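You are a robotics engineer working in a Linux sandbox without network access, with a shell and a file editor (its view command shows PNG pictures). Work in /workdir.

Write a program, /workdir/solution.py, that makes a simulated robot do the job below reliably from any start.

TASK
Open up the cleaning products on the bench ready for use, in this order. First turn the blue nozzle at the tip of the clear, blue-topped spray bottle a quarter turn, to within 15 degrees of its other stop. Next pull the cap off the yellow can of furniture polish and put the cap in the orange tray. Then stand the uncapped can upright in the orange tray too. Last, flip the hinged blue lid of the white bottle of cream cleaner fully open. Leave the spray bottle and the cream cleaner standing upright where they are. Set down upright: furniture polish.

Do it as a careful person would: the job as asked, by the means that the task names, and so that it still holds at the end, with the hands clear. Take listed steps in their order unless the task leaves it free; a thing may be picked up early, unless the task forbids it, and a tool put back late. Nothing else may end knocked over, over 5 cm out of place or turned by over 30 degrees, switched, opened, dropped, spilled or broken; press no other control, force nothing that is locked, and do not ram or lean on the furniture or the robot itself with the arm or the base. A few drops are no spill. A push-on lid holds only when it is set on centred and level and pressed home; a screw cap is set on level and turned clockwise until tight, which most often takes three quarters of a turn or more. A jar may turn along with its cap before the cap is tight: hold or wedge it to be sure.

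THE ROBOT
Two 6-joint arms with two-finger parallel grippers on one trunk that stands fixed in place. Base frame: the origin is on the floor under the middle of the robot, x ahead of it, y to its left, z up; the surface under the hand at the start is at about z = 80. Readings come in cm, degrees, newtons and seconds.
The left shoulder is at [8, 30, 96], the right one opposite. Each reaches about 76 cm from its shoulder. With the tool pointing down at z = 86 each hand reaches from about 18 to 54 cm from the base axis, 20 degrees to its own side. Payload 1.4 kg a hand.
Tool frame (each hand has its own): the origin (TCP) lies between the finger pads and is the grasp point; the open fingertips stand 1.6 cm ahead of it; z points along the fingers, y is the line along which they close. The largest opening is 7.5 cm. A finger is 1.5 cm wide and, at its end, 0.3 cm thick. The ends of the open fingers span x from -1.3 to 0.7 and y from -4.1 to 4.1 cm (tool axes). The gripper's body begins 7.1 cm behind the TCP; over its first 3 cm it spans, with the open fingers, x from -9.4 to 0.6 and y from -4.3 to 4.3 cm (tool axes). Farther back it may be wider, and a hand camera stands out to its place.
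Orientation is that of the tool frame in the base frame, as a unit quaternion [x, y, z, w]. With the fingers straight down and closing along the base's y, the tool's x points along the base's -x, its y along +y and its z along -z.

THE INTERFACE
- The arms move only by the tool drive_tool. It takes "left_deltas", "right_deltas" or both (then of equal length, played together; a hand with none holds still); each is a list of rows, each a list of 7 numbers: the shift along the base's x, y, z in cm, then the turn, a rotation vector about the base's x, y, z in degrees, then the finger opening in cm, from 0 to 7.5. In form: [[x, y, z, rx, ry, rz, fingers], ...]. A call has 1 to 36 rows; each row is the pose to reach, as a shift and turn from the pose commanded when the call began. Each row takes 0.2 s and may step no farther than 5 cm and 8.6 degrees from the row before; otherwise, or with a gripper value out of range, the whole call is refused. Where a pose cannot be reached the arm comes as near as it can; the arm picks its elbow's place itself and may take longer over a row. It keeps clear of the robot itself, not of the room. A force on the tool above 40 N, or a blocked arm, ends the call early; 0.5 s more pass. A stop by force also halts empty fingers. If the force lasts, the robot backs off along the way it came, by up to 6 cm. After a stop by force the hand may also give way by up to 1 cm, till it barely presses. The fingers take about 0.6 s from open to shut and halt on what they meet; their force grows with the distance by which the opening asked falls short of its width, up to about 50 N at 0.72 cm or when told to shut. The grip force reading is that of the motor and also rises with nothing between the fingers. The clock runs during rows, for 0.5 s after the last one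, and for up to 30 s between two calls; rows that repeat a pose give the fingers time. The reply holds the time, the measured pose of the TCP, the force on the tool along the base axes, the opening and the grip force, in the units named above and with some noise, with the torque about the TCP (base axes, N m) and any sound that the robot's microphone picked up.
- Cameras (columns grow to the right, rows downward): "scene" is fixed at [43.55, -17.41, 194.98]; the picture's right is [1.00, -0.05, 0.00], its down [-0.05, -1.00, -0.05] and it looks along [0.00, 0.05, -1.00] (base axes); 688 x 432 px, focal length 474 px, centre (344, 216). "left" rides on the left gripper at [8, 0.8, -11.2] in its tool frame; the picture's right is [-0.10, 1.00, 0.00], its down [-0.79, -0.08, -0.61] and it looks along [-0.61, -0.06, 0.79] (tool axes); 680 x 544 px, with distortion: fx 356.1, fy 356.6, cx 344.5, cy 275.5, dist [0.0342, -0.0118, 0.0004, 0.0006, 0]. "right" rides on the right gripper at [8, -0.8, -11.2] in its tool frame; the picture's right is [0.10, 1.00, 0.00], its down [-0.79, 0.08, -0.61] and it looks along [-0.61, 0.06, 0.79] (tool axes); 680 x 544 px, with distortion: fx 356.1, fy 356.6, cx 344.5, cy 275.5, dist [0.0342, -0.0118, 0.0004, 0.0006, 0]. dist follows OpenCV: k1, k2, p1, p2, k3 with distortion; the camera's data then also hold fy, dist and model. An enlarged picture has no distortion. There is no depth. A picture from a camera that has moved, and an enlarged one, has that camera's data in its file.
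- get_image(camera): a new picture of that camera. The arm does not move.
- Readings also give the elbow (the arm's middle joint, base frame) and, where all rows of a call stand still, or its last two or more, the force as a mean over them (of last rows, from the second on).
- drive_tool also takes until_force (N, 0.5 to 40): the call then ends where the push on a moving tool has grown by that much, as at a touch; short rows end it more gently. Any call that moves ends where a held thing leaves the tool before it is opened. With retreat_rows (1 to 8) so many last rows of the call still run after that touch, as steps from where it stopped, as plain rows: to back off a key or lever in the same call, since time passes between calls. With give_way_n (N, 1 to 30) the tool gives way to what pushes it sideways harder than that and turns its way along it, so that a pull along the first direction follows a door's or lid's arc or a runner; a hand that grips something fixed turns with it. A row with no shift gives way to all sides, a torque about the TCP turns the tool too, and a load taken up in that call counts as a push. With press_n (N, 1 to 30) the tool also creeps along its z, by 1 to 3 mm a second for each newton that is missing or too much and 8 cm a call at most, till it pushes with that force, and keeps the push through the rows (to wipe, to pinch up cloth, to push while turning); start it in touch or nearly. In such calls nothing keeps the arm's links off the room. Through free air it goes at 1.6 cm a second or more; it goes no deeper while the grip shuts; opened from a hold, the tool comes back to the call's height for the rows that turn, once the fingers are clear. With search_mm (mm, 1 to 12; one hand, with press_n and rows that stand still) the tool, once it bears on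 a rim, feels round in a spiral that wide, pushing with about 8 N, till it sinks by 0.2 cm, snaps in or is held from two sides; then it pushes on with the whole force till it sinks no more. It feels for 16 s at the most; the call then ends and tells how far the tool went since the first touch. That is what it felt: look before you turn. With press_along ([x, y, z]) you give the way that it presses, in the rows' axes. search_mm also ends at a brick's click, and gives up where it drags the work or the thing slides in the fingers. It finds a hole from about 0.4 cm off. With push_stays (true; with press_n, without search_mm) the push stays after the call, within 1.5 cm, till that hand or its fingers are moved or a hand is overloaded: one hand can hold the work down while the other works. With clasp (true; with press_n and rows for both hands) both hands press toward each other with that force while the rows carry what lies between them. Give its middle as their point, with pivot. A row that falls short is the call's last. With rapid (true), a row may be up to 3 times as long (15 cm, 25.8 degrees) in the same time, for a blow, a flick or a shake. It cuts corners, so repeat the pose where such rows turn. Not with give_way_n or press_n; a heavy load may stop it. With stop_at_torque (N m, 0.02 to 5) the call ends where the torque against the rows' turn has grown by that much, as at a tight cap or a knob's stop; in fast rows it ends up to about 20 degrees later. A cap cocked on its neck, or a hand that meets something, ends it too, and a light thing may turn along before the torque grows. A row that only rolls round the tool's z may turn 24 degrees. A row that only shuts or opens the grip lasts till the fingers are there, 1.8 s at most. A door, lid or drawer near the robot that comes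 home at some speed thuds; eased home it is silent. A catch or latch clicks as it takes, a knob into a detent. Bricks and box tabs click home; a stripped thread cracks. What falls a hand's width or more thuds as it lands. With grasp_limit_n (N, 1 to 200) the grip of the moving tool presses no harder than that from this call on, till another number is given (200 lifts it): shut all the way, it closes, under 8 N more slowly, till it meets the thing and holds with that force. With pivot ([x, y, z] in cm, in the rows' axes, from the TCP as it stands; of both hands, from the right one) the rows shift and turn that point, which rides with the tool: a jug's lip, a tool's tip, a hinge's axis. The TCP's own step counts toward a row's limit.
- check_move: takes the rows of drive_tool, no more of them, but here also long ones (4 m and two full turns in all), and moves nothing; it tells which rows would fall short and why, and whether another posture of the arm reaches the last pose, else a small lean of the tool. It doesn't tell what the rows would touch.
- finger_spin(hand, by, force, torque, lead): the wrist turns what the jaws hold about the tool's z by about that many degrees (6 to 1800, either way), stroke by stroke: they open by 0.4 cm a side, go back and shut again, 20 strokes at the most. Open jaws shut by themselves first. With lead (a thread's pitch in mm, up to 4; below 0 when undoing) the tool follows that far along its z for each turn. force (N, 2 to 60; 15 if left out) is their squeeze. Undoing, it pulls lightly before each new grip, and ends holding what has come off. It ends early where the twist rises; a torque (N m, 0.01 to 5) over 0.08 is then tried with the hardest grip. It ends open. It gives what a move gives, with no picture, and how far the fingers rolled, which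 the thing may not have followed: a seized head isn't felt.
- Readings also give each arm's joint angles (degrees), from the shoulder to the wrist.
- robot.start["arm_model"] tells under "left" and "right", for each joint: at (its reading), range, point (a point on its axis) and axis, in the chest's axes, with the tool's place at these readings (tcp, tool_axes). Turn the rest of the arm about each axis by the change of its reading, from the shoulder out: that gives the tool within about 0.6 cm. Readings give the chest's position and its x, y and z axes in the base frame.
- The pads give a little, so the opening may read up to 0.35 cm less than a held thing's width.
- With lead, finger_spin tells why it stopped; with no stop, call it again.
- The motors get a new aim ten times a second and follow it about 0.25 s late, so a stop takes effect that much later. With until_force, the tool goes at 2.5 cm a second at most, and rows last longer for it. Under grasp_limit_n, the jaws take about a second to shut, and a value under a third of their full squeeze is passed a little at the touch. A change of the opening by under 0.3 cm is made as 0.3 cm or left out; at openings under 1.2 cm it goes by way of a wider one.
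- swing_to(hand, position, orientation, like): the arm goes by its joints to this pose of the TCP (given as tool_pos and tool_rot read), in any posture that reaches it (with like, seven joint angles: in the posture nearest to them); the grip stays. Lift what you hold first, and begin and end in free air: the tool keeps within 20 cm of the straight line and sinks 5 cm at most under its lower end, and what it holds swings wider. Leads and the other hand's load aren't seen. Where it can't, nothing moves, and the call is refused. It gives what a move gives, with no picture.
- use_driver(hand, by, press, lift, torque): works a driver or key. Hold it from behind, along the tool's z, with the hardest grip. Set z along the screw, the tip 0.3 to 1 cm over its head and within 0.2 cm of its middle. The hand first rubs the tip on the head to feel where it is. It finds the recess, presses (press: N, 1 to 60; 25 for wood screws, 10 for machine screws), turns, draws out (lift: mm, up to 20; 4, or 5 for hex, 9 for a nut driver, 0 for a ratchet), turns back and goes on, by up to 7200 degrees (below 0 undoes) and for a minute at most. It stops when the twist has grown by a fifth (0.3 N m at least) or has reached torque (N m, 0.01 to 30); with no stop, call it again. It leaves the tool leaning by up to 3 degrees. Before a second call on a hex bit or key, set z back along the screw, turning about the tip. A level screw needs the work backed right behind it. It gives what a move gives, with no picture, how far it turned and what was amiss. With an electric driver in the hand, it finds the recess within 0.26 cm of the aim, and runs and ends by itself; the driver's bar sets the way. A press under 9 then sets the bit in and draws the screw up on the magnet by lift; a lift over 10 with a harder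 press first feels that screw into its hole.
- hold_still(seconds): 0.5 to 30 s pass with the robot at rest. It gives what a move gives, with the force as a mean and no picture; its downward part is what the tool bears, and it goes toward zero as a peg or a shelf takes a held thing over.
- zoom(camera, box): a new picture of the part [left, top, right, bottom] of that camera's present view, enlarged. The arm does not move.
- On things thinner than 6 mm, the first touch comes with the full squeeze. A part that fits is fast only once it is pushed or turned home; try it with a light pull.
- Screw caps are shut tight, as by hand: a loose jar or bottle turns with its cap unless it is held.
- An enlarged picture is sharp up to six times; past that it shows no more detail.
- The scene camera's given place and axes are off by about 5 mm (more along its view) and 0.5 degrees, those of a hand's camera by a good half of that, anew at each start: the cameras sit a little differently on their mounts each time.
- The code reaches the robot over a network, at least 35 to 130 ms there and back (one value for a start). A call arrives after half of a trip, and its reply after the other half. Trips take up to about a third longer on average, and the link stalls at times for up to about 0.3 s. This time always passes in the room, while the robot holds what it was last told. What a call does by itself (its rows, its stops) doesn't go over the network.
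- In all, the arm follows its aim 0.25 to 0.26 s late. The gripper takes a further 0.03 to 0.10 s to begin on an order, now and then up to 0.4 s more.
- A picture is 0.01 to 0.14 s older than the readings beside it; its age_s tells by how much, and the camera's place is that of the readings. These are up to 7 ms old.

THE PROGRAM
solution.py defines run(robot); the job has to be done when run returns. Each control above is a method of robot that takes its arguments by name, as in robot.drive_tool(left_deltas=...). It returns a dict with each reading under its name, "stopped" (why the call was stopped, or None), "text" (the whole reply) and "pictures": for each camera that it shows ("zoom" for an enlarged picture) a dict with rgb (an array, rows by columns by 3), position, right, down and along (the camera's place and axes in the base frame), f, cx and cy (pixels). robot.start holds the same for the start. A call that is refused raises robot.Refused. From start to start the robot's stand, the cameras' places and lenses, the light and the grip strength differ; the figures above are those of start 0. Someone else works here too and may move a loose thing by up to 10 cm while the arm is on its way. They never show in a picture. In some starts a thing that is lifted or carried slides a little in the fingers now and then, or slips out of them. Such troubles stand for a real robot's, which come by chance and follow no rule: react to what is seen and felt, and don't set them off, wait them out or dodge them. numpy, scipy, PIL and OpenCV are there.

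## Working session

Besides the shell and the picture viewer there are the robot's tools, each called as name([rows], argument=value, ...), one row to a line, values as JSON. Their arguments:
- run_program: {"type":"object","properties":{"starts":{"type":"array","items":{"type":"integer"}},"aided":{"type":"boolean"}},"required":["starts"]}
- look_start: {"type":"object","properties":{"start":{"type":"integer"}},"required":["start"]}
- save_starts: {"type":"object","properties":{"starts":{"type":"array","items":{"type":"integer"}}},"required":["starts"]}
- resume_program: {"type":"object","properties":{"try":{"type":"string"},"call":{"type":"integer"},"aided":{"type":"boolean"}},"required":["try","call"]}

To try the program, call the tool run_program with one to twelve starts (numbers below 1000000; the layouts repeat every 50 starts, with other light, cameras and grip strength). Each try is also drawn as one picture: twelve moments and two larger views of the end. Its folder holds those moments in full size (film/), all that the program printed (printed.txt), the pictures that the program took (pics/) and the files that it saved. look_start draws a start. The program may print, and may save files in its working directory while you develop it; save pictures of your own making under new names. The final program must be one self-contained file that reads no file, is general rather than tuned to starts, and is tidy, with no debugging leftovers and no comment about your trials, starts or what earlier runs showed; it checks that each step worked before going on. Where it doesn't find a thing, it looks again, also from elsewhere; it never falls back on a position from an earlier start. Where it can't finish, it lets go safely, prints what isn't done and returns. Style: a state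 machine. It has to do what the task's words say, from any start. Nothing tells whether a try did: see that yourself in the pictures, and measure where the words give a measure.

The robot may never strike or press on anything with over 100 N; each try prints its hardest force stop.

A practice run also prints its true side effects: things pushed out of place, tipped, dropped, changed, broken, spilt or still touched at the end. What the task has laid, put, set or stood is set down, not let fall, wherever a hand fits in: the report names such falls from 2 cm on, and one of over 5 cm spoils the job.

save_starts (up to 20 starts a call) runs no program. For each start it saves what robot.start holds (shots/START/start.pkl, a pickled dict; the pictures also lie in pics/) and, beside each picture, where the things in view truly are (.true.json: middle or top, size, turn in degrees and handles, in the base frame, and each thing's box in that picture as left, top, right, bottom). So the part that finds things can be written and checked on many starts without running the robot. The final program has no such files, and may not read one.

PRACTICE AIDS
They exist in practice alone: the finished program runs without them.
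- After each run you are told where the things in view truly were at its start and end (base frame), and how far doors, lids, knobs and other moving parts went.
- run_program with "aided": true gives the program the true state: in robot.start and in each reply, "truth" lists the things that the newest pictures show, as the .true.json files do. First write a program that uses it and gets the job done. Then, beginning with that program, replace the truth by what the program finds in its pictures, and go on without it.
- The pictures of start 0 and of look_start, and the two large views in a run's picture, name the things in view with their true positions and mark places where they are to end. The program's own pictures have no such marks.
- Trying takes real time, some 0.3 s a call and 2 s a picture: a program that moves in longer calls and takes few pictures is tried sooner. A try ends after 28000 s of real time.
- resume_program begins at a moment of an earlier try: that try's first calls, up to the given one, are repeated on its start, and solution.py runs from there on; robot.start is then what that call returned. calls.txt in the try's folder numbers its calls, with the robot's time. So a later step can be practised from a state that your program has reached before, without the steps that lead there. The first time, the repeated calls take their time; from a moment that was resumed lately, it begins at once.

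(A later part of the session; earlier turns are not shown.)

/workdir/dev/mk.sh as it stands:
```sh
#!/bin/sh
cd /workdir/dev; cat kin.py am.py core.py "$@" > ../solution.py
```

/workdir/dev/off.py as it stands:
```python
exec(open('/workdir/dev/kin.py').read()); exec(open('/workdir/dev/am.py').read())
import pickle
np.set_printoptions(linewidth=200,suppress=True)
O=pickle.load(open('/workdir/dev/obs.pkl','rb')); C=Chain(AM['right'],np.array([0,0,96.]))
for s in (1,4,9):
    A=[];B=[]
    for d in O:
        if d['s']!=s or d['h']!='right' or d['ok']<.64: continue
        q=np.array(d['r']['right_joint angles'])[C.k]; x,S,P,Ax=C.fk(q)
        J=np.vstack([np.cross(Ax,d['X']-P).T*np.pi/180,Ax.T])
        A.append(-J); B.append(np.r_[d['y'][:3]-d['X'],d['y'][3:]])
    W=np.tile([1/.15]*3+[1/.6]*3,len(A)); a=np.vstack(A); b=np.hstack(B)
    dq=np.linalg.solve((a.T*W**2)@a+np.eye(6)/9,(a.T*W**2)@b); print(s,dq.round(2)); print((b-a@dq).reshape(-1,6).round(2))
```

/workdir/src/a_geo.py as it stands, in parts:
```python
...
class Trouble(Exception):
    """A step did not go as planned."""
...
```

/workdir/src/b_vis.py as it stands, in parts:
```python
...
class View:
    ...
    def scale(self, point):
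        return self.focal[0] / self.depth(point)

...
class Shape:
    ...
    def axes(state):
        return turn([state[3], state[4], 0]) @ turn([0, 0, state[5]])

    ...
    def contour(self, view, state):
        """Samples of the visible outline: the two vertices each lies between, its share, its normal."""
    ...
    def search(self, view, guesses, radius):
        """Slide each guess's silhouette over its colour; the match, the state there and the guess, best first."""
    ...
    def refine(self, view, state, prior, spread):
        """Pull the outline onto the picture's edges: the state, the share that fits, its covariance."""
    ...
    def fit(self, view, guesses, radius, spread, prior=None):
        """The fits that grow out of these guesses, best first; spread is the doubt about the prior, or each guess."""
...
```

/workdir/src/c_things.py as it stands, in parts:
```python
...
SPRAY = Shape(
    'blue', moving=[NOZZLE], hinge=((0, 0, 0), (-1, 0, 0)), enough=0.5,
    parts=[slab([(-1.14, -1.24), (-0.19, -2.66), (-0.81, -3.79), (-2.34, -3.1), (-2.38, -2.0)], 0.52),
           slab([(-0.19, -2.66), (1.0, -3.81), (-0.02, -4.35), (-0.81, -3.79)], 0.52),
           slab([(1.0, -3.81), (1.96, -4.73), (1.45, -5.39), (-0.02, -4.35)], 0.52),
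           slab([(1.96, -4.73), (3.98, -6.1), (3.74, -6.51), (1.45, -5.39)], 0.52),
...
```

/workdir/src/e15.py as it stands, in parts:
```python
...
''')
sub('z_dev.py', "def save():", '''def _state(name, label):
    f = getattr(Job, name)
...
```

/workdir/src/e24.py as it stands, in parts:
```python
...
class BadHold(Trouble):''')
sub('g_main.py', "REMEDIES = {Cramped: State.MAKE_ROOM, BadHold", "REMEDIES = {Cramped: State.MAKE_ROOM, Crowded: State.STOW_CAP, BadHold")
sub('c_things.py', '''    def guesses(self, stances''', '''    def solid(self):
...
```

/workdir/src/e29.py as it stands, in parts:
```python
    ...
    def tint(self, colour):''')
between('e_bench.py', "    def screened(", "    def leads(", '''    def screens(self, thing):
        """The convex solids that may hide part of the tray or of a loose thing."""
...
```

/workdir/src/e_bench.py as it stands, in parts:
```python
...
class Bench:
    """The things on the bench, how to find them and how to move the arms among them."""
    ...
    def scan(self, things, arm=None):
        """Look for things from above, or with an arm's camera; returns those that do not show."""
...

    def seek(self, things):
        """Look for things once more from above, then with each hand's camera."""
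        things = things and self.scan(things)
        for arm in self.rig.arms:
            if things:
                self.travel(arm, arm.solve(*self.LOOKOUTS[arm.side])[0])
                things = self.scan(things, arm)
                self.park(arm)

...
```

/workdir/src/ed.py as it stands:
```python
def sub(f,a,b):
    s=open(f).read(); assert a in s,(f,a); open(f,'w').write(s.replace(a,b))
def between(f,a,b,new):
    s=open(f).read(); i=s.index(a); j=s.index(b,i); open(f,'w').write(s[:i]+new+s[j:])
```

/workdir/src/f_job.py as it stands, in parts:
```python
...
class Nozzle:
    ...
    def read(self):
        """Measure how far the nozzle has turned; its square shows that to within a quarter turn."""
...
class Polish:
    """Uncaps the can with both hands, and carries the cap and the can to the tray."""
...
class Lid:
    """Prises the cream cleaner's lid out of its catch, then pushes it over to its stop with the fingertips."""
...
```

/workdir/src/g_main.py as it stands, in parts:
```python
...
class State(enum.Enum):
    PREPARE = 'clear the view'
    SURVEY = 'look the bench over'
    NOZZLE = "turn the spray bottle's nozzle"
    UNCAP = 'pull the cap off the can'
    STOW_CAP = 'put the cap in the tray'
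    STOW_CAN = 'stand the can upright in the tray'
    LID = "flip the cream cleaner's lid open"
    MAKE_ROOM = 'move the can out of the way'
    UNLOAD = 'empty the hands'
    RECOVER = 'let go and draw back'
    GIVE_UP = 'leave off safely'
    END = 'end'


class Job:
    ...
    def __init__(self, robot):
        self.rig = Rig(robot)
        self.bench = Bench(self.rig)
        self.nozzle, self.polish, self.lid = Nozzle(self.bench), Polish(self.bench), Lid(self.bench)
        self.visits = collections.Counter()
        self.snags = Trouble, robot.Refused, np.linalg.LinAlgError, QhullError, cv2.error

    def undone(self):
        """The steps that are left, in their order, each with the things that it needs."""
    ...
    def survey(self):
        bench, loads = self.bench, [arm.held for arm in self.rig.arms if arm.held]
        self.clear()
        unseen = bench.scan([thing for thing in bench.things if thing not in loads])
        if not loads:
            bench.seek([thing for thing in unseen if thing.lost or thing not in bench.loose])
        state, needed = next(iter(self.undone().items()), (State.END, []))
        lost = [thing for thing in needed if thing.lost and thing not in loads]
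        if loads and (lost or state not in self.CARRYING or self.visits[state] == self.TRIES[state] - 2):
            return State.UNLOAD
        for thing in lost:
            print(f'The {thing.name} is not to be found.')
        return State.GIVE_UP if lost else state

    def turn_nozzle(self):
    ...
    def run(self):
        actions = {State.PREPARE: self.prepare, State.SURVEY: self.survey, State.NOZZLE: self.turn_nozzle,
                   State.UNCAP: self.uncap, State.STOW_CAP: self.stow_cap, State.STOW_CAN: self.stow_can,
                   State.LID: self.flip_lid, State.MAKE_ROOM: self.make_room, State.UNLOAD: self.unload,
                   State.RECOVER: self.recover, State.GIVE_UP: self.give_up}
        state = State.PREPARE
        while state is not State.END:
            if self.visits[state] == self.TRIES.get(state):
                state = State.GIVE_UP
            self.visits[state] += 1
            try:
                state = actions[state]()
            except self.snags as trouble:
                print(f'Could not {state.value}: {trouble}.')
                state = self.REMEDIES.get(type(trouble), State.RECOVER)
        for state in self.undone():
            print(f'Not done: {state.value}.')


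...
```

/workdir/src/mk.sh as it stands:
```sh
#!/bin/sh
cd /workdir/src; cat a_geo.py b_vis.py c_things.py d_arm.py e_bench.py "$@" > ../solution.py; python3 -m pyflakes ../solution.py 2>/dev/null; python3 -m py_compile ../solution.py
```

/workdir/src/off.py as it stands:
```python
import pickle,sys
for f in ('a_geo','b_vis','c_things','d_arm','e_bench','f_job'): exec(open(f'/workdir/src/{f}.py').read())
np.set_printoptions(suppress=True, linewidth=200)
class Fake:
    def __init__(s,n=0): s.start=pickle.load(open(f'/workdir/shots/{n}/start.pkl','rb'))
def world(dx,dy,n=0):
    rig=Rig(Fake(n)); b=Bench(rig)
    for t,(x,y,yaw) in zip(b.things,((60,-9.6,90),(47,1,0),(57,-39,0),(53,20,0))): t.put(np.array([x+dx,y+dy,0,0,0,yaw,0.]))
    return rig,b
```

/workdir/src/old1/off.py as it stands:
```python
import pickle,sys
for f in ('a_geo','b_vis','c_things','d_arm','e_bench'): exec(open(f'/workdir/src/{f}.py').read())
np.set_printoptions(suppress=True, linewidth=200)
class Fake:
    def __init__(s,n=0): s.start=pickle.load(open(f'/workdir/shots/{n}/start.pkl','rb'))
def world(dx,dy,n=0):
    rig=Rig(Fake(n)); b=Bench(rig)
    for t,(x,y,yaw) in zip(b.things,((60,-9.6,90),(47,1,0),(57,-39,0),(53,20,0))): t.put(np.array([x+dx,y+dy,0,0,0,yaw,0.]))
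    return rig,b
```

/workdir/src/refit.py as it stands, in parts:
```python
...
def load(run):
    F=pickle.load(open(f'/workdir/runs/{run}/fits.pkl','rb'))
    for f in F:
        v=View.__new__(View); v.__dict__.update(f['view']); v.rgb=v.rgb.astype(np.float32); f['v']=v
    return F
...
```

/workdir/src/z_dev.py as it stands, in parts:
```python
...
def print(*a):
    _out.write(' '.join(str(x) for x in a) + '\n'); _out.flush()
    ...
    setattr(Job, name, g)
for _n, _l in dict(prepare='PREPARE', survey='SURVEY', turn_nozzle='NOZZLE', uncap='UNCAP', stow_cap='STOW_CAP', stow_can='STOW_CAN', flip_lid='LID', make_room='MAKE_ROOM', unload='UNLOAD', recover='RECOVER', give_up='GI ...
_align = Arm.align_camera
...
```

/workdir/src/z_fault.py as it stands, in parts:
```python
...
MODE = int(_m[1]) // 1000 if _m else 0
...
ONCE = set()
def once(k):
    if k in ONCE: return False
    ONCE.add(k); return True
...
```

View /workdir/runs/067_start200201/fit01.jpg

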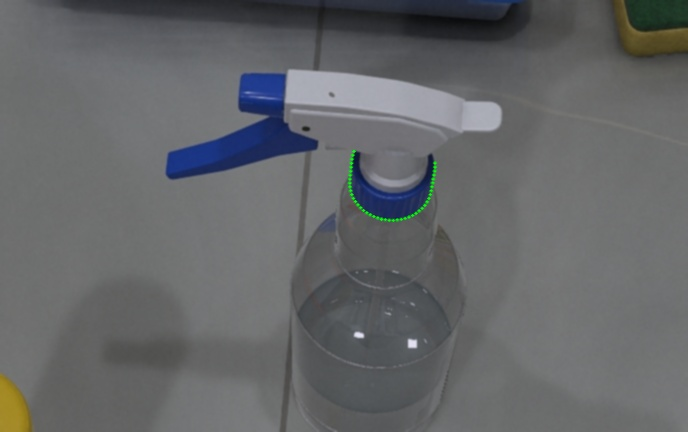

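```bash
cd /workdir; cat src/b_vis.py src/c_things.py; cat src/refit.py
```

```text
# ---------------------------------------------------------------- pictures

def colour_gains(rgb):
    """Factors that take out a camera's colour cast, given that most of the room is grey."""
    pixels = rgb.reshape(-1, 3).astype(np.float32)
    grey = np.median(pixels[np.ptp(pixels, axis=1) < 0.45 * pixels.max(1)], axis=0)
    return grey.mean() / grey


class View:
    """A picture with its camera's place, and the solids known to stand in front of things."""

    def __init__(self, picture, gains=1.0):
        self.rgb = cv2.GaussianBlur(picture['rgb'].astype(np.float32) * gains, (0, 0), 1.0)
        self.axes = np.array([picture['right'], picture['down'], picture['along']], float)
        self.origin = np.array(picture['position'], float)
        self.focal = np.array([picture['f'], picture.get('fy', picture['f'])], float)
        self.centre = np.array([picture['cx'], picture['cy']], float)
        self.size = np.array(self.rgb.shape[1::-1], float)
        self.screens = []

    def carry(self, old, new):
        """Move the camera along with a frame that goes from one pose to another."""
        change = new[1] @ old[1].T
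        self.origin = new[0] + change @ (self.origin - old[0])
        self.axes = self.axes @ change.T
        return self

    def pixel(self, points):
        local = (np.asarray(points) - self.origin) @ self.axes.T
        return self.centre + self.focal * local[..., :2] / np.maximum(local[..., 2:], 1.0)

    def ray(self, pixels):
        flat = (np.asarray(pixels, float) - self.centre) / self.focal
        return np.concatenate([flat, np.ones(flat.shape[:-1] + (1,))], -1) @ self.axes

    def depth(self, point):
        return (point - self.origin) @ self.axes[2]

    def scale(self, point):
        return self.focal[0] / self.depth(point)

    def at_height(self, pixels, z):
        rays = self.ray(pixels)
        return self.origin + rays * (z - self.origin[2]) / rays[..., 2:]

    def box(self, points, spare):
        """Zoom box that shows these points, with so many cm to spare around them."""
        pixels = self.pixel(points)
        low, high = pixels.min(0), pixels.max(0)
        half = (high - low) / 2 + spare * self.scale(np.mean(points, 0))
        half = self.size * np.clip((half / self.size).max(), 1 / 12, 1 / 2)
        middle = np.clip((low + high) / 2, half, self.size - half)
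        return [int(edge) for edge in (*(middle - half), *(middle + half))]

    def shows(self, points):
        """The share of the box around these points that lies in the picture."""
        pixels = self.pixel(points)
        return np.prod(np.ptp(np.clip(pixels, 0, self.size), axis=0) / np.ptp(pixels, axis=0))

    def hides(self, points, solids):
        """Which of these points lie outside the picture, or behind its screens or these solids."""
        pixels = self.pixel(points)
        behind = [pierces(solid, self.origin, points, 1) for solid in self.screens + solids]
        return np.any([((pixels < 0) | (pixels > self.size)).any(1)] + behind, 0)

    def tint(self, colour):
        """How strongly each pixel shows a colour, and where it does so clearly."""
        r, g, b = self.rgb.transpose(2, 0, 1)
        if colour == 'blue':
            score = b - g
            return score, (score > 0.16 * b + 4) & (b > 1.15 * r)
        if colour == 'yellow':
            score = 1.5 * np.maximum(np.minimum(g, r) - b - 0.24 * np.abs(r - b), 0)
            return score, (score > 0.16 * r + 4) & (g < 1.05 * r)
        score = r - (g + b) / 2
        return score, (score > 0.42 * r + 6) & (g < 0.56 * r)

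    def sample(self, colour, points):
        """Whether the picture shows a colour at each of these points."""
        pixels = np.clip(self.pixel(points), 0, self.size - 1).astype(int)
        return self.tint(colour)[1][pixels[..., 1], pixels[..., 0]]


def patches(mask, least):
    """Pixel coordinates of each connected patch of a mask, largest first."""
    _, labels, stats, _ = cv2.connectedComponentsWithStats(mask.astype(np.uint8))
    order = 1 + np.argsort(-stats[1:, cv2.CC_STAT_AREA])
    return [np.argwhere(labels == k)[:, ::-1] + 0.5 for k in order if stats[k, cv2.CC_STAT_AREA] >= least]


def pierces(solid, eye, points, reach):
    """Which sight lines meet a convex solid before reach times their way to the points."""
    planes = ConvexHull(solid).equations
    slopes = (points - eye) @ planes[:, :3].T
    shares = -(planes[:, :3] @ eye + planes[:, 3]) / np.where(np.abs(slopes) < 1e-9, 1e-9, slopes)
    enter = np.where(slopes < 0, shares, -np.inf).max(1)
    leave = np.where(slopes < 0, np.inf, shares).min(1)
    return (enter < leave) & (leave > 0) & (enter < reach)


def find_edges(layers, pixels, normals, span):
    """Offset along each normal to where the first layer falls or the others change, and that edge's strength."""
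    steps = np.arange(-span - 3, span + 4, dtype=np.float32)
    probes = (pixels[:, None] - 0.5 + normals[:, None] * steps[:, None]).astype(np.float32)
    profile = cv2.remap(layers, probes[..., 0], probes[..., 1], cv2.INTER_LINEAR, borderMode=cv2.BORDER_REPLICATE)
    change, steps = profile[:, :-2] - profile[:, 2:], steps[1:-1]
    drop = np.maximum(change[..., 0], 0) + np.linalg.norm(change[..., 1:], axis=2)
    near = (drop * np.exp(-0.5 * (steps / span) ** 2))[:, 2:-2].argmax(1)[:, None] + np.arange(5)
    weights = np.take_along_axis(drop, near, 1) ** 2 + 1e-6
    return (weights * steps[near]).sum(1) / weights.sum(1), np.sqrt(weights.max(1))


class Shape:
    """A thing's coloured convex parts and the uncoloured ones that may cover them.

    A state is (x, y, z, lean about x, lean about y, yaw, angle of the moving part).
    """

    def __init__(self, colour, parts, covers=(), moving=(), hinge=((0, 0, 0), (0, 0, 1)),
                 seams=(), solid=None, plain=0.0, habit=0.0, reach=0.5, enough=0.6):
        self.colour, self.parts, self.covers, self.moving = colour, list(parts), list(covers), list(moving)
        self.pivot, self.axis = np.array(hinge, float)
        self.seams = seams      # the parts whose outline also shows where they lie before another
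        self.solid = solid      # how many of the parts are of solid colour, if not all
        self.plain = plain      # how much edges of any colour count
        self.habit = habit      # how much a degree of yaw counts against a fit, where little shows which way it faces
        self.reach = reach      # how far from the outline edges are first looked for
        self.enough = enough    # the share of the outline that has to fit

    @staticmethod
    def axes(state):
        return turn([state[3], state[4], 0]) @ turn([0, 0, state[5]])

    def placed(self, state):
        """The parts and the covers in the base frame."""
        axes, swing = self.axes(state), turn(self.axis * state[6])
        parts = [(part - self.pivot) @ swing.T + self.pivot for part in self.moving] + self.parts
        return [p @ axes.T + state[:3] for p in parts], [c @ axes.T + state[:3] for c in self.covers]

    def points(self, state):
        return np.vstack(self.placed(state)[0])

    def contour(self, view, state):
        """Samples of the visible outline: the two vertices each lies between, its share, its normal."""
        parts, covers = self.placed(state)
        samples, base = [], 0
        for k, part in enumerate(parts):
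            corners = view.pixel(part)
            a = ConvexHull(corners).vertices
            b = np.roll(a, -1)
            sides = corners[b] - corners[a]
            lengths = np.linalg.norm(sides, axis=1)
            ends = np.r_[0, np.cumsum(lengths)]
            along = np.arange(2, ends[-1], max(4, ends[-1] / 300))
            i = np.searchsorted(ends, along) - 1
            shares = ((along - ends[i]) / lengths[i])[:, None]
            normals = sides[i, ::-1] * [1, -1] / lengths[i, None]
            spots = part[a[i]] + shares * (part[b[i]] - part[a[i]])
            pixels, outward = view.pixel(spots), 0.08 * normals @ view.axes[:2]
            seen = ((pixels > 4) & (pixels < view.size - 4)).all(1)
            for other in parts[:k] + parts[k + 1:]:
                seen &= ~pierces(other, view.origin, spots + outward, 1 if k in self.seams else np.inf)
            for other in covers + view.screens:
                seen &= ~pierces(other, view.origin, spots - outward, 1)
            samples.append(np.c_[base + a[i], base + b[i], shares, normals][seen])
            base += len(part)
        samples = np.vstack(samples)
        return samples[:, 0].astype(int), samples[:, 1].astype(int), samples[:, 2:3], samples[:, 3:]

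    def search(self, view, guesses, radius):
        """Slide each guess's silhouette over its colour; the match, the state there and the guess, best first."""
        shrink = min(1.0, 10 / view.scale(guesses[0][:3]))
        mask = view.tint(self.colour)[1].astype(np.float32)
        image = cv2.resize(mask, None, fx=shrink, fy=shrink, interpolation=cv2.INTER_AREA)
        found = []
        for guess in guesses:
            outlines = [view.pixel(part) * shrink for part in self.placed(guess)[0][:self.solid]]
            low, high = np.floor(np.vstack(outlines).min(0)) - 6, np.ceil(np.vstack(outlines).max(0)) + 6
            inside = np.zeros((high - low).astype(int)[::-1], np.uint8)
            for outline in outlines:
                cv2.fillConvexPoly(inside, cv2.convexHull(((outline - low - 0.5) * 16).astype(np.int32)), 1, shift=4)
            rim = cv2.dilate(inside, np.ones((9, 9))) - inside
            pattern = (inside / inside.sum() - 0.8 * rim / rim.sum()).astype(np.float32)
            pad = max(pattern.shape)
            match = cv2.matchTemplate(np.pad(image, pad), pattern, cv2.TM_CCORR)
            shifts = (np.indices(match.shape)[::-1].transpose(1, 2, 0) - pad - low) / shrink
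            match = match - 0.15 * (shifts ** 2).sum(2) / (radius * view.scale(guess[:3])) ** 2
            best = np.unravel_index(match.argmax(), match.shape)
            place = view.origin + view.ray(view.pixel(guess[:3]) + shifts[best]) * view.depth(guess[:3])
            found.append((match[best], np.r_[place, guess[3:]], guess))
        return sorted(found, key=lambda item: -item[0])

    def refine(self, view, state, prior, spread):
        """Pull the outline onto the picture's edges: the state, the share that fits, its covariance."""
        stiffness = np.diag(1 / np.asarray(spread, float) ** 2)
        layers = np.dstack([view.tint(self.colour)[0], self.plain * view.rgb]).astype(np.float32)
        for reach in np.geomspace(self.reach, 0.09, 7):
            a, b, shares, normals = self.contour(view, state)
            if len(a) < 20 or view.depth(state[:3]) < 6:
                return state, 0.0, None

            def pixels(trial):
                points = self.points(trial)
                return view.pixel(points[a] + shares * (points[b] - points[a]))

            now, span = pixels(state), max(3, int(reach * view.scale(state[:3])))
            offsets, strength = find_edges(layers, now, normals, span)
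            trust = np.minimum(1, strength / max(4.0, np.median(strength))) ** 2
            slope = np.array([((pixels(state + e) - now) * normals).sum(1) * 100 for e in np.eye(7) * 0.01]).T
            step = np.zeros(7)
            for width in (1, 0.6, 0.4, 0.3, 0.25):
                weights = trust / (1 + ((offsets - slope @ step) / (width * span)) ** 2) ** 2 / span ** 2
                information = slope.T @ (slope * weights[:, None]) + stiffness
                step = np.linalg.solve(information, slope.T @ (weights * offsets) + stiffness @ (prior - state))
            state = state + step
        misses = (offsets - slope @ step) / max(1.2, 0.05 * view.scale(state[:3]))
        return state, np.mean(np.exp(-0.5 * misses ** 2) * (trust > 0.1)), np.linalg.inv(information)

    def fit(self, view, guesses, radius, spread, prior=None):
        """The fits that grow out of these guesses, best first; spread is the doubt about the prior, or each guess."""
        found = self.search(view, guesses, radius)[:14 if prior is None else 4]
        starts = [(state, guess if prior is None else prior) for _, state, guess in found]
        if prior is not None or len(guesses) == 1:
            middle = guesses[0] if prior is None else prior
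            shifts = np.vstack([np.zeros(3), ring(self.reach, 0, 6 * (prior is None)) @ view.axes])
            starts += [(middle + np.r_[shift, np.zeros(4)], middle) for shift in shifts]
        return sorted((self.refine(view, *start, spread) for start in starts),
                      key=lambda fit: self.habit * abs(fit[0][5]) - fit[1])


# ---------------------------------------------------------------- the things

SPRAY_AXIS = np.array([-5.4, 0, 0])
CAN_RADIUS = 2.85
LID_HINGE, LID_GRIP = np.array([[2.0, 0, -0.3], [-0.2, 0, 0.45]])

NOZZLE = np.vstack([rounded(0.75, 0.75, 0.47, -0.9), rounded(0.63, 0.63, 0.43, 0.83), rounded(0.56, 0.56, 0.38, 0.91),
                    block((-0.67, 0.67), (-0.35, 0.35), [0.79]),
                    block((-0.35, 0.35), (-0.67, 0.67), [0.79])])[:, [2, 0, 1]]
SPRAY = Shape(
    'blue', moving=[NOZZLE], hinge=((0, 0, 0), (-1, 0, 0)), enough=0.5,
    parts=[slab([(-1.14, -1.24), (-0.19, -2.66), (-0.81, -3.79), (-2.34, -3.1), (-2.38, -2.0)], 0.52),
           slab([(-0.19, -2.66), (1.0, -3.81), (-0.02, -4.35), (-0.81, -3.79)], 0.52),
           slab([(1.0, -3.81), (1.96, -4.73), (1.45, -5.39), (-0.02, -4.35)], 0.52),
           slab([(1.96, -4.73), (3.98, -6.1), (3.74, -6.51), (1.45, -5.39)], 0.52),
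           lathe((1.7, -6.46), (1.7, -4.79), (1.58, -4.64)) + SPRAY_AXIS],
    covers=[slab([(-0.88, 0.8), (-0.88, -1.3), (-2.4, -2.05), (-4.2, -2.9), (-7, -2.7), (-8.3, -0.8), (-4, 0.85)], 1.0),
            lathe((1.6, -4.66), (1.35, -2.8)) + SPRAY_AXIS])
NOZZLE_ALONE = Shape('blue', [], moving=[NOZZLE], hinge=((0, 0, 0), (-1, 0, 0)), reach=0.2)
CAP_RIM, WALL_RIM = np.array([[2.76, 0, 2.18], [2.78, 0, -2.98]])
CAP_SHELL = lathe((2.84, -2.63), CAP_RIM[::2], (2.68, 2.45), (2.4, 2.55), (1.2, 2.6))
CAN_WALL = lathe((2.78, -18.4), WALL_RIM[::2])
CAPPED_CAN = Shape('yellow', [CAP_SHELL, CAN_WALL], seams=(0, 1), solid=1, plain=0.6, reach=1.3, enough=0.55)
CAN_HEAD = [lathe((2.72, -2.9), (2.3, -1.85), (1.5, -0.8)), lathe((1.53, -0.8), (1.53, -0.5)),
            lathe((0.78, -0.5), (0.75, 0.7))]
OPEN_CAN = Shape('yellow', [CAN_WALL, *CAN_HEAD], seams=(0, 1, 2, 3), plain=0.7, reach=0.7, enough=0.45)
CAP = Shape('yellow', [CAP_SHELL], plain=0.2, enough=0.5)
FLIP_TOP = Shape('blue', [lathe((2.0, -1.93), (2.0, -0.5))], hinge=(LID_HINGE, (0, 1, 0)), seams=(1,), habit=0.001,
                 covers=[lathe((1.75, -1.95), (1.8, -4))], plain=0.5, enough=0.55,
                 moving=[lathe((1.98, -0.45), (1.98, 0.28), (1.92, 0.41), (1.78, 0.47)),
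                         block((-2.35, -1.7), (-0.73, 0.73), (-0.33, -0.06))])
TRAY = Shape('orange', reach=4.5, parts=[np.vstack([rounded(13.5, 11.3, 2.2, 0), rounded(13.5, 11.3, 2.2, -0.6),
                                                    rounded(11.7, 9.5, 2, -5.2)])])
TRAY_END = np.vstack([block((12.2, 13.6), (-11.3, 11.3), [0.4]), block([11.5], (-9.5, 9.5), [-5])])
TRAY_SIDE = np.vstack([block((-13.5, 13.5), (10, 11.4), [0.4]), block((-11.7, 11.7), [9.3], [-5])])
TRAY_WALLS = [wall * [side, side, 1] for wall in (TRAY_END, TRAY_SIDE) for side in (-1, 1)]

SPRAY_BULK = np.vstack([beads((-5.4, 0, -23, 4), (-5.4, 0, -16, 4), (-5.4, 0, -10, 2.2), (-5.4, 0, -3, 1.7)),
                        beads((-10, 0, -0.8, 0.8), (-7, 0, -0.7, 1.3), (-1.9, 0, -0.2, 1.1), (0, 0, 0, 0.9)),
                        beads((-1.4, 0, -2.7, 1), (1.7, 0, -5.05, 0.6), (3.8, 0, -6.3, 0.5))])
CAN_BULK = beads((0, 0, -17, CAN_RADIUS), (0, 0, -2.3, CAN_RADIUS))
CAP_BULK = np.vstack([beads((0, 0, 0, CAN_RADIUS)), np.c_[ring(1.85, 1.6, 8), np.ones(8)]])
CREAM_BULK = np.vstack([beads((0, y, -19, 2.4), (0, y, -7, 2.4), (0, 0, -1.3, 2)) for y in (-1.7, 1.7)])
TRAY_BULK = np.vstack([beads(*[(*corner, 0.8) for corner in np.vstack([wall, wall[:1]])])
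                       for wall in (rounded(12.8, 10.6, 2, -0.8)[::2], rounded(12.2, 10, 2, -3)[::2])])


def standing(height, yaws=(0,)):
    return [np.array([0, 0, BENCH + height, 0, 0, yaw, 0], float) for yaw in yaws]


def leaning(height, lean, headings):
    return [np.r_[0, 0, BENCH + height, lean * turn([0, 0, heading])[:, 1], 0] for heading in headings]


def tumbled(height):
    return standing(height) + leaning(height, 28, range(0, 360, 45)) + leaning(height, 60, range(0, 360, 45))


def stands(state):
    return np.linalg.norm(state[3:5]) < 30


class Thing:
    """What is known of one thing: its shape, the room it takes and where it was last seen."""

    def __init__(self, name, shape, bulk, patch, stances, yaw=0.01, weight=0.0, wobble=1.0):
        self.name, self.shape, self.bulk, self.weight = name, shape, bulk, weight
        self.patch = patch                       # least and greatest area of its colour in a picture, in cm2
        self.stances = stances                   # lists of states worth trying when looking for it, standing ones first
        self.yaw = yaw                           # how far its yaw may be from the nearest of those
        self.wobble = wobble                     # how many times less sure its lean is than that of other things
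        self.height = stances[0][0][2] - BENCH   # of its origin, when it stands
        self.state = self.anchor = None
        self.lost = True

    @property
    def place(self):
        return self.state[:3].copy()

    @property
    def axes(self):
        return Shape.axes(self.state)

    @property
    def stands(self):
        return stands(self.state)

    def spheres(self, state=None):
        state = self.state if state is None else state
        return moved(self.bulk, state[:3], Shape.axes(state))

    def guesses(self, stances, view, pixel):
        """A state for each of these stances, with the middle of its colour at this pixel."""
        stances = [np.r_[stance[:6], 0 if self.state is None else self.state[6]] for stance in stances]
        middles = [self.shape.points(stance).mean(0) for stance in stances]
        return [stance + np.r_[view.at_height(pixel, middle[2]) - middle, np.zeros(4)]
                for stance, middle in zip(stances, middles)]

    def put(self, state, doubt=0.3):
        """Take it to stand on the bench here; sightings from now on calibrate the arms against that."""
        self.state = np.r_[state[:2], BENCH + self.height, 0, 0, state[5:]]
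        self.anchor = (*self.state[:6], doubt, doubt, 0.25, 0.3, 0.3, 5 * doubt)
exec(open('/workdir/src/off.py').read())
import os
def load(run):
    F=pickle.load(open(f'/workdir/runs/{run}/fits.pkl','rb'))
    for f in F:
        v=View.__new__(View); v.__dict__.update(f['view']); v.rgb=v.rgb.astype(np.float32); f['v']=v
    return F
def overlay(shape,view,state,name):
    im = view.rgb.clip(0,255).astype(np.uint8); a, b, t, n = shape.contour(view, state); P = shape.points(state)
    for u in view.pixel(P[a] + t * (P[b] - P[a])): cv2.circle(im, (int(u[0] * 16 - 8), int(u[1] * 16 - 8)), 14, (0, 255, 0), -1, cv2.LINE_AA, 4)
    cv2.imwrite(name, im[..., ::-1])
if __name__=='__main__':
    F=load(sys.argv[1])
    for j,k in enumerate(map(int,sys.argv[2:])):
        f=F[k]; sh=globals()[f['name']]; o=sh.fit(f['v'],f['guesses'],f['radius'],f['spread'],f.get("prior"))[0]
        print(k,f['name'],'q %.2f -> %.2f'%(f['out'][1],o[1]),f['out'][0].round(2),o[0].round(2), None if o[2] is None else np.sqrt(np.diag(o[2])).round(2)); overlay(sh,f['v'],o[0],f'/workdir/pics/r{j}.png')
```

```bash
cd /workdir/src; cat > t46.py <<'E'
exec(open('/workdir/src/refit.py').read().split("if __name__")[0])
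F=load('067_start200201'); f=F[1]; v=f['v']
print(v.origin, v.axes[2])
for m,s,g in SPRAY.search(v,f['guesses'],f['radius'])[:14]:
    st,q,_=SPRAY.refine(v,s,g,f['spread']); a=SPRAY.contour(v,st)[0]
    print('%.2f'%m, g[5], st.round(1), '%.2f'%q, len(a), round(len(a)*4/v.scale(st[:3]),1))
E
python3 t46.py
python3 - <<'E'
import pickle,glob,numpy as np
np.set_printoptions(suppress=True)
rows=[]
for p in glob.glob('/workdir/shots/*/start.pkl'):
    n=int(p.split('/')[-2]); s=pickle.load(open(p,'rb'))['pictures']['scene']
    rows.append((n,np.round(s['position'],0),np.round(s['along'],2),round(s['f'])))
rows.sort(key=lambda r:r[0])
print(len(rows), sum(r[2][2]>-0.9 for r in rows))
for r in rows:
    if r[2][2]>-0.93: print(r)
E
```

```text
[ 14.82 -13.48 188.92] [ 0.4435  0.0428 -0.8953]
0.57 90.0 [ 64.5 -10.7 106.3  -0.    0.   90.9  -0. ] 0.89 155 24.2
0.47 80.0 [ 64.5 -10.7 106.3  -0.1   0.   90.9  -0. ] 0.90 154 24.1
0.36 70.0 [ 64.5 -10.7 106.2  -0.1   0.   90.9  -0. ] 0.90 154 24.1
0.32 100.0 [ 64.5 -10.7 106.3  -0.    0.   91.   -0. ] 0.89 154 24.1
0.28 60.0 [ 64.3 -10.8 106.3   0.   -0.   58.4   0. ] 0.17 128 20.0
0.25 230.0 [ 63.1 -15.1 106.5   0.   -0.  224.9  -0. ] 0.16 146 22.6
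0.24 110.0 [ 62.6 -11.1 106.1  -0.   -0.  112.8  -0. ] 0.33 152 23.6
0.23 160.0 [ 62.1  -9.7 106.5  -0.    0.  158.6  -0. ] 0.11 139 21.5
0.23 150.0 [ 61.5  -8.3 106.4   0.    0.  154.    0. ] 0.08 139 21.4
0.22 180.0 [ 59.3 -15.9 106.1  -0.    0.  177.2  -0. ] 0.26 137 20.9
0.22 170.0 [ 59.3 -15.3 106.1  -0.    0.  171.1  -0. ] 0.24 141 21.5
0.21 190.0 [ 59.2 -17.  106.4   0.    0.  189.5   0. ] 0.23 127 19.3
0.21 220.0 [ 63.  -14.9 106.6   0.   -0.  222.2  -0. ] 0.18 144 22.3
0.21 0.0 [ 70.  -16.2 106.2  -0.   -0.   -0.4   0. ] 0.98 45 7.2
90 8
(3, array([ 47.,  29., 191.]), array([-0.  , -0.4 , -0.92]), 438)
(4, array([ 61.,  25., 190.]), array([-0.18, -0.34, -0.92]), 465)
(10, array([ 11.,  -4., 190.]), array([ 0.4 , -0.06, -0.91]), 519)
(11, array([ 23.,  19., 189.]), array([ 0.28, -0.35, -0.89]), 385)
(15, array([ 13.,  16., 188.]), array([ 0.35, -0.29, -0.89]), 396)
(16, array([ 24.,  17., 190.]), array([ 0.26, -0.32, -0.91]), 377)
(23, array([ 37.,  27., 191.]), array([ 0.14, -0.38, -0.91]), 403)
(26, array([ 13.,   3., 188.]), array([ 0.42, -0.16, -0.89]), 450)
(29, array([ 43.,  27., 192.]), array([-0.01, -0.38, -0.92]), 440)
(38, array([ 13.,   3., 188.]), array([ 0.42, -0.14, -0.9 ]), 463)
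(42, array([ 14.,   2., 189.]), array([ 0.41, -0.13, -0.9 ]), 466)
(45, array([ 13., -14., 189.]), array([ 0.42,  0.1 , -0.9 ]), 594)
(100014, array([ 22.,  27., 191.]), array([ 0.2 , -0.33, -0.92]), 385)
(100059, array([ 81., -51., 161.]), array([-0.52,  0.53, -0.68]), 545)
(100114, array([ 71.,  -6., 188.]), array([-0.41,  0.  , -0.91]), 594)
(100159, array([ 79., -44., 169.]), array([-0.48,  0.44, -0.76]), 522)
(100214, array([ 70., -37., 179.]), array([-0.37,  0.35, -0.86]), 491)
(100219, array([ 96., -50., 148.]), array([-0.69,  0.53, -0.5 ]), 594)
(100247, array([  9.,  16., 190.]), array([ 0.35, -0.22, -0.91]), 416)
(100249, array([ 83., -60., 202.]), array([-0.38,  0.45, -0.81]), 594)
```

```bash
cd /workdir/src; nproc; ls ../runs/*/fits.pkl | wc -l; du -sh ../runs; df -h /workdir | tail -1; ls ../runs/*/fits.pkl | sed 's/.*runs\///; s/_start.*//' | uniq -c | tr '\n' ' '
```

```text
2
116
26G	../runs
/dev/vda        252G   29G   53G  35% /
      6 040      12 041       4 042       4 043      12 044       6 045       6 046       2 051       2 052       3 053      12 054       3 055       4 056       6 057       3 058       4 060      10 061       8 064       8 065       1 067 
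```

```bash
cd /workdir/src; cat > t47.py <<'E'
import os; os.environ['OMP_NUM_THREADS']='1'; os.environ['OPENBLAS_NUM_THREADS']='1'
exec(open('/workdir/src/refit.py').read().split("if __name__")[0])
import glob, multiprocessing as mp
cv2.setNumThreads(1)
def work(run):
    out=[]
    try: F=load(run)
    except Exception as e: return out
    for k,f in enumerate(F):
        if 'guesses' not in f or f.get('prior') is not None: continue
        sh=globals()[f['name']]
        try: fits=sh.fit(f['v'],f['guesses'],f['radius'],f['spread'],None)
        except Exception as e: continue
        out.append((run,k,f['name'],f['v'].camera,[(s,q,len(sh.contour(f['v'],s)[0]) if q>0 else 0,f['v'].scale(s[:3])) for s,q,_ in fits],f['truth']))
    return out
if __name__=='__main__':
    runs=sorted((p.split('/')[-2] for p in glob.glob('/workdir/runs/*/fits.pkl')),reverse=True)[:75]
    res=[]
    with mp.Pool(2) as p:
        for o in p.imap_unordered(work,runs):
            res+=o; pickle.dump(res,open('/workdir/dev/disc.pkl','wb'))
    print(len(res))
E
timeout 570 python3 t47.py; python3 -c "
import pickle; print(len(pickle.load(open('/workdir/dev/disc.pkl','rb'))))"
```

```text
1621
```

```bash
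cd /workdir/src; cat > t48.py <<'E'
import pickle,numpy as np,collections
np.set_printoptions(suppress=True,linewidth=200)
R=pickle.load(open('/workdir/dev/disc.pkl','rb')); n=collections.Counter(); L=collections.defaultdict(list)
for run,k,name,cam,fits,T in R:
    hab=0.001 if name=='FLIP_TOP' else 0
    a=fits[0]; b=max(fits,key=lambda f:(f[1]-hab*abs(f[0][5])-0.4)*f[2]); n[name]+=1
    if a[1]>0.6 and name=='SPRAY': L[name].append((round(a[2]*4/a[3],1),run,k,cam))
    d=a[0]-b[0]
    if max(a[1],b[1])>0.55 and (np.linalg.norm(d[:3])>0.6 or np.abs(d[3:6]).max()>6):
        print(run,k,name,cam,a[0].round(1)[:6],'%.2f'%a[1],a[2],'|',b[0].round(1)[:6],'%.2f'%b[1],b[2], T.get({'CAP':'lid','OPEN_CAN':'furniture polish can','SPRAY':'blue nozzle'}.get(name,''),{}).get('centre') if name in('CAP','OPEN_CAN','SPRAY') else '')
print(n); print(sorted(L['SPRAY'])[:25])
E
python3 t48.py
```

```text
067_start200201 1 SPRAY scene [ 70.  -16.2 106.2  -0.   -0.   -0.4] 0.98 45 | [ 64.5 -10.7 106.2  -0.1   0.   90.9] 0.90 154 [65.0, -9.6, 106.4]
065_start41009 7 FLIP_TOP left [ 42.6 -18.3  99.1   1.3   0.7  -0.6] 0.78 141 | [ 38.  -11.8 101.4  -1.5  -2.  -50.7] 0.79 182 
065_start41009 52 FLIP_TOP left [ 45.9 -16.7 101.5   0.4   0.1  -2.7] 0.61 221 | [ 44.4 -14.7 101.6  -0.3   0.6   3.5] 0.61 228 
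065_start41009 63 FLIP_TOP left [ 47.4 -23.3 101.5  -0.4  -0.5  -6.2] 0.62 175 | [ 44.8 -15.4 101.3  -0.    1.6   2.2] 0.61 224 
065_start40009 56 CAP scene [41.8 26.  82.6  0.8  1.4 -0. ] 0.86 42 | [42.2 33.1 82.4  0.1 -0.7  0. ] 0.60 98 [42.2, 32.9, 83.0]
065_start40009 79 CAP scene [41.8 26.  82.6  0.8  1.4 -0. ] 0.84 42 | [42.2 33.1 82.4  0.1 -0.8  0. ] 0.60 98 [42.2, 32.9, 83.0]
064_start30000 78 CAP scene [ 46.5  20.8  82.8 -20.4 -86.3  -0. ] 0.55 52 | [ 46.7  21.2  82.9 -87.6  20.4  -0. ] 0.55 55 [46.9, 22.8, 83.0]
064_start20609 67 CAP scene [40.  34.1 87.1 20.4 24.9 -0. ] 0.59 28 | [ 40.   33.4  87.1 -20.4  26.1  -0. ] 0.57 41 [42.5, 32.1, 83.0]
064_start20609 76 CAP scene [40.  34.1 87.1 20.4 24.9 -0. ] 0.59 28 | [ 40.   33.   87.1 -20.5  26.1  -0. ] 0.57 43 [42.5, 32.1, 83.0]
064_start20609 102 CAP scene [40.  33.7 87.  20.4 25.1 -0. ] 0.58 30 | [ 40.   33.1  87.1 -20.5  26.1  -0. ] 0.57 43 [42.5, 32.1, 83.0]
054_start709 3 CAPPED_CAN scene [ 73.5 -21.2  98.4  -0.1  -0.   -0. ] 0.61 312 | [ 72.8 -23.8  99.2  -0.    0.   -0. ] 0.60 317 
054_start709 53 CAP scene [42.1 25.  87.  -1.1 -0.7  0. ] 0.63 52 | [42.  25.1 86.8 59.2 -0.3 -0. ] 0.59 81 [42.5, 32.6, 83.0]
054_start709 81 CAP scene [42.1 25.2 86.5 59.7 -3.  -0. ] 0.62 63 | [42.  24.3 86.2 -1.6  0.7  0. ] 0.61 79 [42.5, 32.6, 83.0]
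Counter({'SPRAY': 365, 'TRAY': 324, 'CAP': 262, 'FLIP_TOP': 257, 'OPEN_CAN': 256, 'CAPPED_CAN': 157})
[(np.float64(7.2), '067_start200201', 1, 'scene'), (np.float64(10.9), '067_start200201', 9, 'scene'), (np.float64(10.9), '067_start200201', 17, 'scene'), (np.float64(11.0), '067_start200201', 5, 'scene'), (np.float64(11.0), '067_start200201', 13, 'scene'), (np.float64(11.1), '067_start200201', 21, 'scene'), (np.float64(11.7), '065_start41009', 66, 'left'), (np.float64(12.0), '057_start703', 44, 'scene'), (np.float64(12.0), '057_start703', 45, 'scene'), (np.float64(12.0), '057_start703', 46, 'scene'), (np.float64(12.0), '057_start703', 47, 'scene'), (np.float64(12.0), '057_start703', 48, 'scene'), (np.float64(12.0), '065_start41009', 42, 'left'), (np.float64(12.1), '054_start734', 1, 'scene'), (np.float64(12.1), '054_start734', 17, 'scene'), (np.float64(12.1), '054_start734', 31, 'scene'), (np.float64(12.1), '056_start734', 1, 'scene'), (np.float64(12.1), '056_start734', 31, 'scene'), (np.float64(12.1), '056_start734', 40, 'scene'), (np.float64(12.1), '056_start734', 43, 'scene'), (np.float64(12.1), '056_start734', 46, 'scene'), (np.float64(12.1), '056_start734', 49, 'scene'), (np.float64(12.1), '056_start734', 50, 'scene'), (np.float64(12.2), '054_start734', 18, 'scene'), (np.float64(12.2), '057_start703', 37, 'scene')]
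```

```bash
cd /workdir/src; cat > e30.py <<'E'
exec(open('ed.py').read())
sub('b_vis.py','''        return sorted((self.refine(view, *start, spread) for start in starts),
                      key=lambda fit: self.habit * abs(fit[0][5]) - fit[1])
''','''
        def evidence(fit):
            """With no prior, the length of the outline counts too, since a short one fits too easily."""
            length = len(self.contour(view, fit[0])[0]) if prior is None else 1
            return length * (fit[1] - 0.4 - self.habit * abs(fit[0][5]))

        return sorted((self.refine(view, *start, spread) for start in starts), key=evidence, reverse=True)
''')
between('e_bench.py','    def seek(self, things):','        for arm in self.rig.arms:\n            if things:','''    def seek(self, things):
        """Look for things with each hand's camera in turn, until they have all shown."""
''')
sub('g_main.py','''        if not loads:
            bench.seek([thing for thing in unseen if thing.lost or thing not in bench.loose])
        state, needed''','''        missing = [thing for thing in unseen if thing.lost or thing not in bench.loose]
        if missing and not loads:
            bench.seek(bench.scan(missing))
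        state, needed''')
sub('g_main.py','''        return State.GIVE_UP if lost else state
''','''        if lost:
            return State.GIVE_UP
        if self.visits[state] == 2 and state not in (*self.CARRYING, *self.reviewed) and not loads:
            return State.REVIEW
        return state

    def review(self):
        """A step has failed twice: see from elsewhere whether its thing is as it seems from above."""
        state, needed = next(iter(self.undone().items()))
        self.reviewed.append(state)
        self.bench.seek(needed[:1])
        return State.SURVEY
''')
sub('g_main.py','''        self.visits = collections.Counter()
''','''        self.visits, self.reviewed = collections.Counter(), []
''')
sub('g_main.py','''    NOZZLE = "turn''','''    REVIEW = 'look again from elsewhere'
    NOZZLE = "turn''')
sub('g_main.py','''        actions = {State.PREPARE: self.prepare, State.SURVEY: self.survey, State.NOZZLE: self.turn_nozzle,
                   State.UNCAP: self.uncap, State.STOW_CAP: self.stow_cap, State.STOW_CAN: self.stow_can,
                   State.LID: self.flip_lid, State.MAKE_ROOM: self.make_room, State.UNLOAD: self.unload,
                   State.RECOVER: self.recover, State.GIVE_UP: self.give_up}
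''','''        actions = {State.PREPARE: self.prepare, State.SURVEY: self.survey, State.REVIEW: self.review,
                   State.NOZZLE: self.turn_nozzle, State.UNCAP: self.uncap, State.STOW_CAP: self.stow_cap,
                   State.STOW_CAN: self.stow_can, State.LID: self.flip_lid, State.MAKE_ROOM: self.make_room,
                   State.UNLOAD: self.unload, State.RECOVER: self.recover, State.GIVE_UP: self.give_up}
''')
sub('g_main.py',"and state not in (*self.CARRYING, *self.reviewed) and not loads:","and state not in (*self.CARRYING, *self.reviewed):")
sub('z_dev.py',"survey='SURVEY',","survey='SURVEY', review='REVIEW',")
E
python3 e30.py; grep -n "def seek" -A10 e_bench.py; grep -n "def survey" -A30 g_main.py; grep -n "seek" z_*.py; cat z_fault.py
```

```text
124:    def seek(self, things):
125-        """Look for things with each hand's camera in turn, until they have all shown."""
126-        for arm in self.rig.arms:
127-            if things:
128-                self.travel(arm, arm.solve(*self.LOOKOUTS[arm.side])[0])
129-                things = self.scan(things, arm)
130-                self.park(arm)
131-
132-    def confirm(self):
133-        """Make sure from above, as far as the arms let it be seen, that nobody has moved anything."""
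134-        whole, shifted = self.rig.overhead(), []
56:    def survey(self):
57-        bench, loads = self.bench, [arm.held for arm in self.rig.arms if arm.held]
58-        self.clear()
59-        unseen = bench.scan([thing for thing in bench.things if thing not in loads])
60-        missing = [thing for thing in unseen if thing.lost or thing not in bench.loose]
61-        if missing and not loads:
62-            bench.seek(bench.scan(missing))
63-        state, needed = next(iter(self.undone().items()), (State.END, []))
64-        lost = [thing for thing in needed if thing.lost and thing not in loads]
65-        if loads and (lost or state not in self.CARRYING or self.visits[state] == self.TRIES[state] - 2):
66-            return State.UNLOAD
67-        for thing in lost:
68-            print(f'The {thing.name} is not to be found.')
69-        if lost:
70-            return State.GIVE_UP
71-        if self.visits[state] == 2 and state not in (*self.CARRYING, *self.reviewed):
72-            return State.REVIEW
73-        return state
74-
75-    def review(self):
76-        """A step has failed twice: see from elsewhere whether its thing is as it seems from above."""
77-        state, needed = next(iter(self.undone().items()))
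78-        self.reviewed.append(state)
79-        self.bench.seek(needed[:1])
80-        return State.SURVEY
81-
82-    def turn_nozzle(self):
83-        self.nozzle.turn()
84-        return State.SURVEY
85-
86-    def uncap(self):

# dev only: self-made faults, chosen by the start number's thousands
import os, re
_m = re.search(r'start(\d+)', os.getcwd())
MODE = int(_m[1]) // 1000 if _m else 0
if MODE in (20, 21): MODE = 0
print('DEV mode', MODE, os.getcwd())
ONCE = set()
def once(k):
    if k in ONCE: return False
    ONCE.add(k); return True
if 0 < MODE < 40:
    Nozzle.done = lambda self: True
    Lid.done = lambda self: True
def drop(arm):
    arm.rig.readings = arm.rig.robot.drive_tool(**{f'{arm.side}_deltas': [[0, 0, 0, 0, 0, 0, 7.0]] * 6 + [[0, 0, 0, 0, 0, 0, 7.0]] * 2})
    tr(); print('DEV dropped')
_hoist = Polish.hoist
def hoist(self, arm):
    if MODE in (1, 2) and arm.held is self.can and once('h'):
        pos, ax = arm.pose(); arm.opening = 6.2; arm.grip(6.2)
        arm.line(pos + (4.3 if MODE == 1 else 7.5) * UP + 1.0 * ax[:, 2], step=1); arm.grip(0, grasp_limit_n=200); print('DEV slid', arm.reading('gripper_width'))
        if MODE == 2: raise Trouble('DEV left the tool')
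        arm.rise = 1
        arm.line(arm.pose()[0] + 2.5 * UP, step=1); self.check_hold(arm); return
    _hoist(self, arm)
    if MODE == 5 and arm.held is self.cap and once('h'):
        arm.line(arm.pose()[0] - 1.5 * UP, step=1); drop(arm); raise Trouble('DEV left the tool')
Polish.hoist = hoist
_travel = Bench.travel
def travel(self, arm, goal, wanted=3.5):
    share = {3: 0.15, 4: 1.0, 8: 0.4, 9: 0.7}.get(MODE) if arm.held is self.can else {6: 0.35, 7: 0.8}.get(MODE) if arm.held else None
    if share and once('t'):
        p0, p1 = arm.pose(), arm.chain.pose(goal)
        mid = p0[0] + share * (p1[0] - p0[0]); mid[2] = max(mid[2], p0[0][2] - 4) if arm.held is self.cap and share < .5 else mid[2]
        arm.line(mid, step=1.5); drop(arm); raise Trouble('DEV left the tool')
    _travel(self, arm, goal, wanted)
Bench.travel = travel

_uncap2 = Job.uncap
def uncap2(self):
    if 10 <= MODE < 20 and once('m'):
        b, can = self.bench, self.bench.can
        old = can.state.copy()
        shift = {10: (10, 0), 11: (7, -7), 12: (0, -10), 13: (-5, -8), 14: (9, 3), 15: (-4, 2)}[MODE]
        spots = np.array([[*(old[:2] + shift), BENCH, np.inf]])
        self.polish.carry(can, spots, np.zeros(1)); b.park(self.rig.right); b.park(self.rig.left)
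        for a in self.rig.arms: a.sightings = {}
        can.put(old); tr(); print('DEV moved the can')
    return _uncap2(self)
Job.uncap = uncap2

_spots = Polish.tray_spots
def tray_spots(self, thing):
    spots, liking = _spots(self, thing)
    if MODE in (30, 31) and thing is self.cap and once('s'):
        left = np.minimum(spots[:, 3], cdist(spots[:, :2], spots[:, :2]) - CAN_RADIUS).max(1) - CAN_RADIUS
        print('DEV worst left over', left[spots[:, 3] > 3.45].min())
        return spots, -20 * left
    return spots, liking
Polish.tray_spots = tray_spots

_spot = Bench.spot
def spot(self, thing, whole, zoom, doubt):
    if doubt < 1 and (MODE == 40 and thing is self.can or MODE == 41): return None
    return _spot(self, thing, whole, zoom, doubt)
Bench.spot = spot
```

```bash
cd /workdir/src; cat >> z_fault.py <<'E'

_spot2 = Bench.spot
def spot2(self, thing, whole, zoom, doubt):
    state = _spot2(self, thing, whole, zoom, doubt)
    if MODE == 42 and thing is self.spray:
        if doubt > 1: ONCE.add('seen')
        elif 'seen' not in ONCE and state is not None:
            return state + [5.4, -5.4, 0, 0, 0, -90, 0] if state[5] > 45 else state
    return state
Bench.spot = spot2
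_unc = Polish.uncap
def unc(self):
    if MODE == 43 and (once('u1') or once('u2')): raise Trouble('DEV fail')
    _unc(self)
Polish.uncap = unc
_push = Lid.push
def push(self, a, b):
    if MODE == 43 and (once('p1') or once('p2')): raise Trouble('DEV fail')
    _push(self, a, b)
Lid.push = push
E
./mk.sh f_job.py g_main.py z_dev.py z_fault.py
```

```text
(no output)
```

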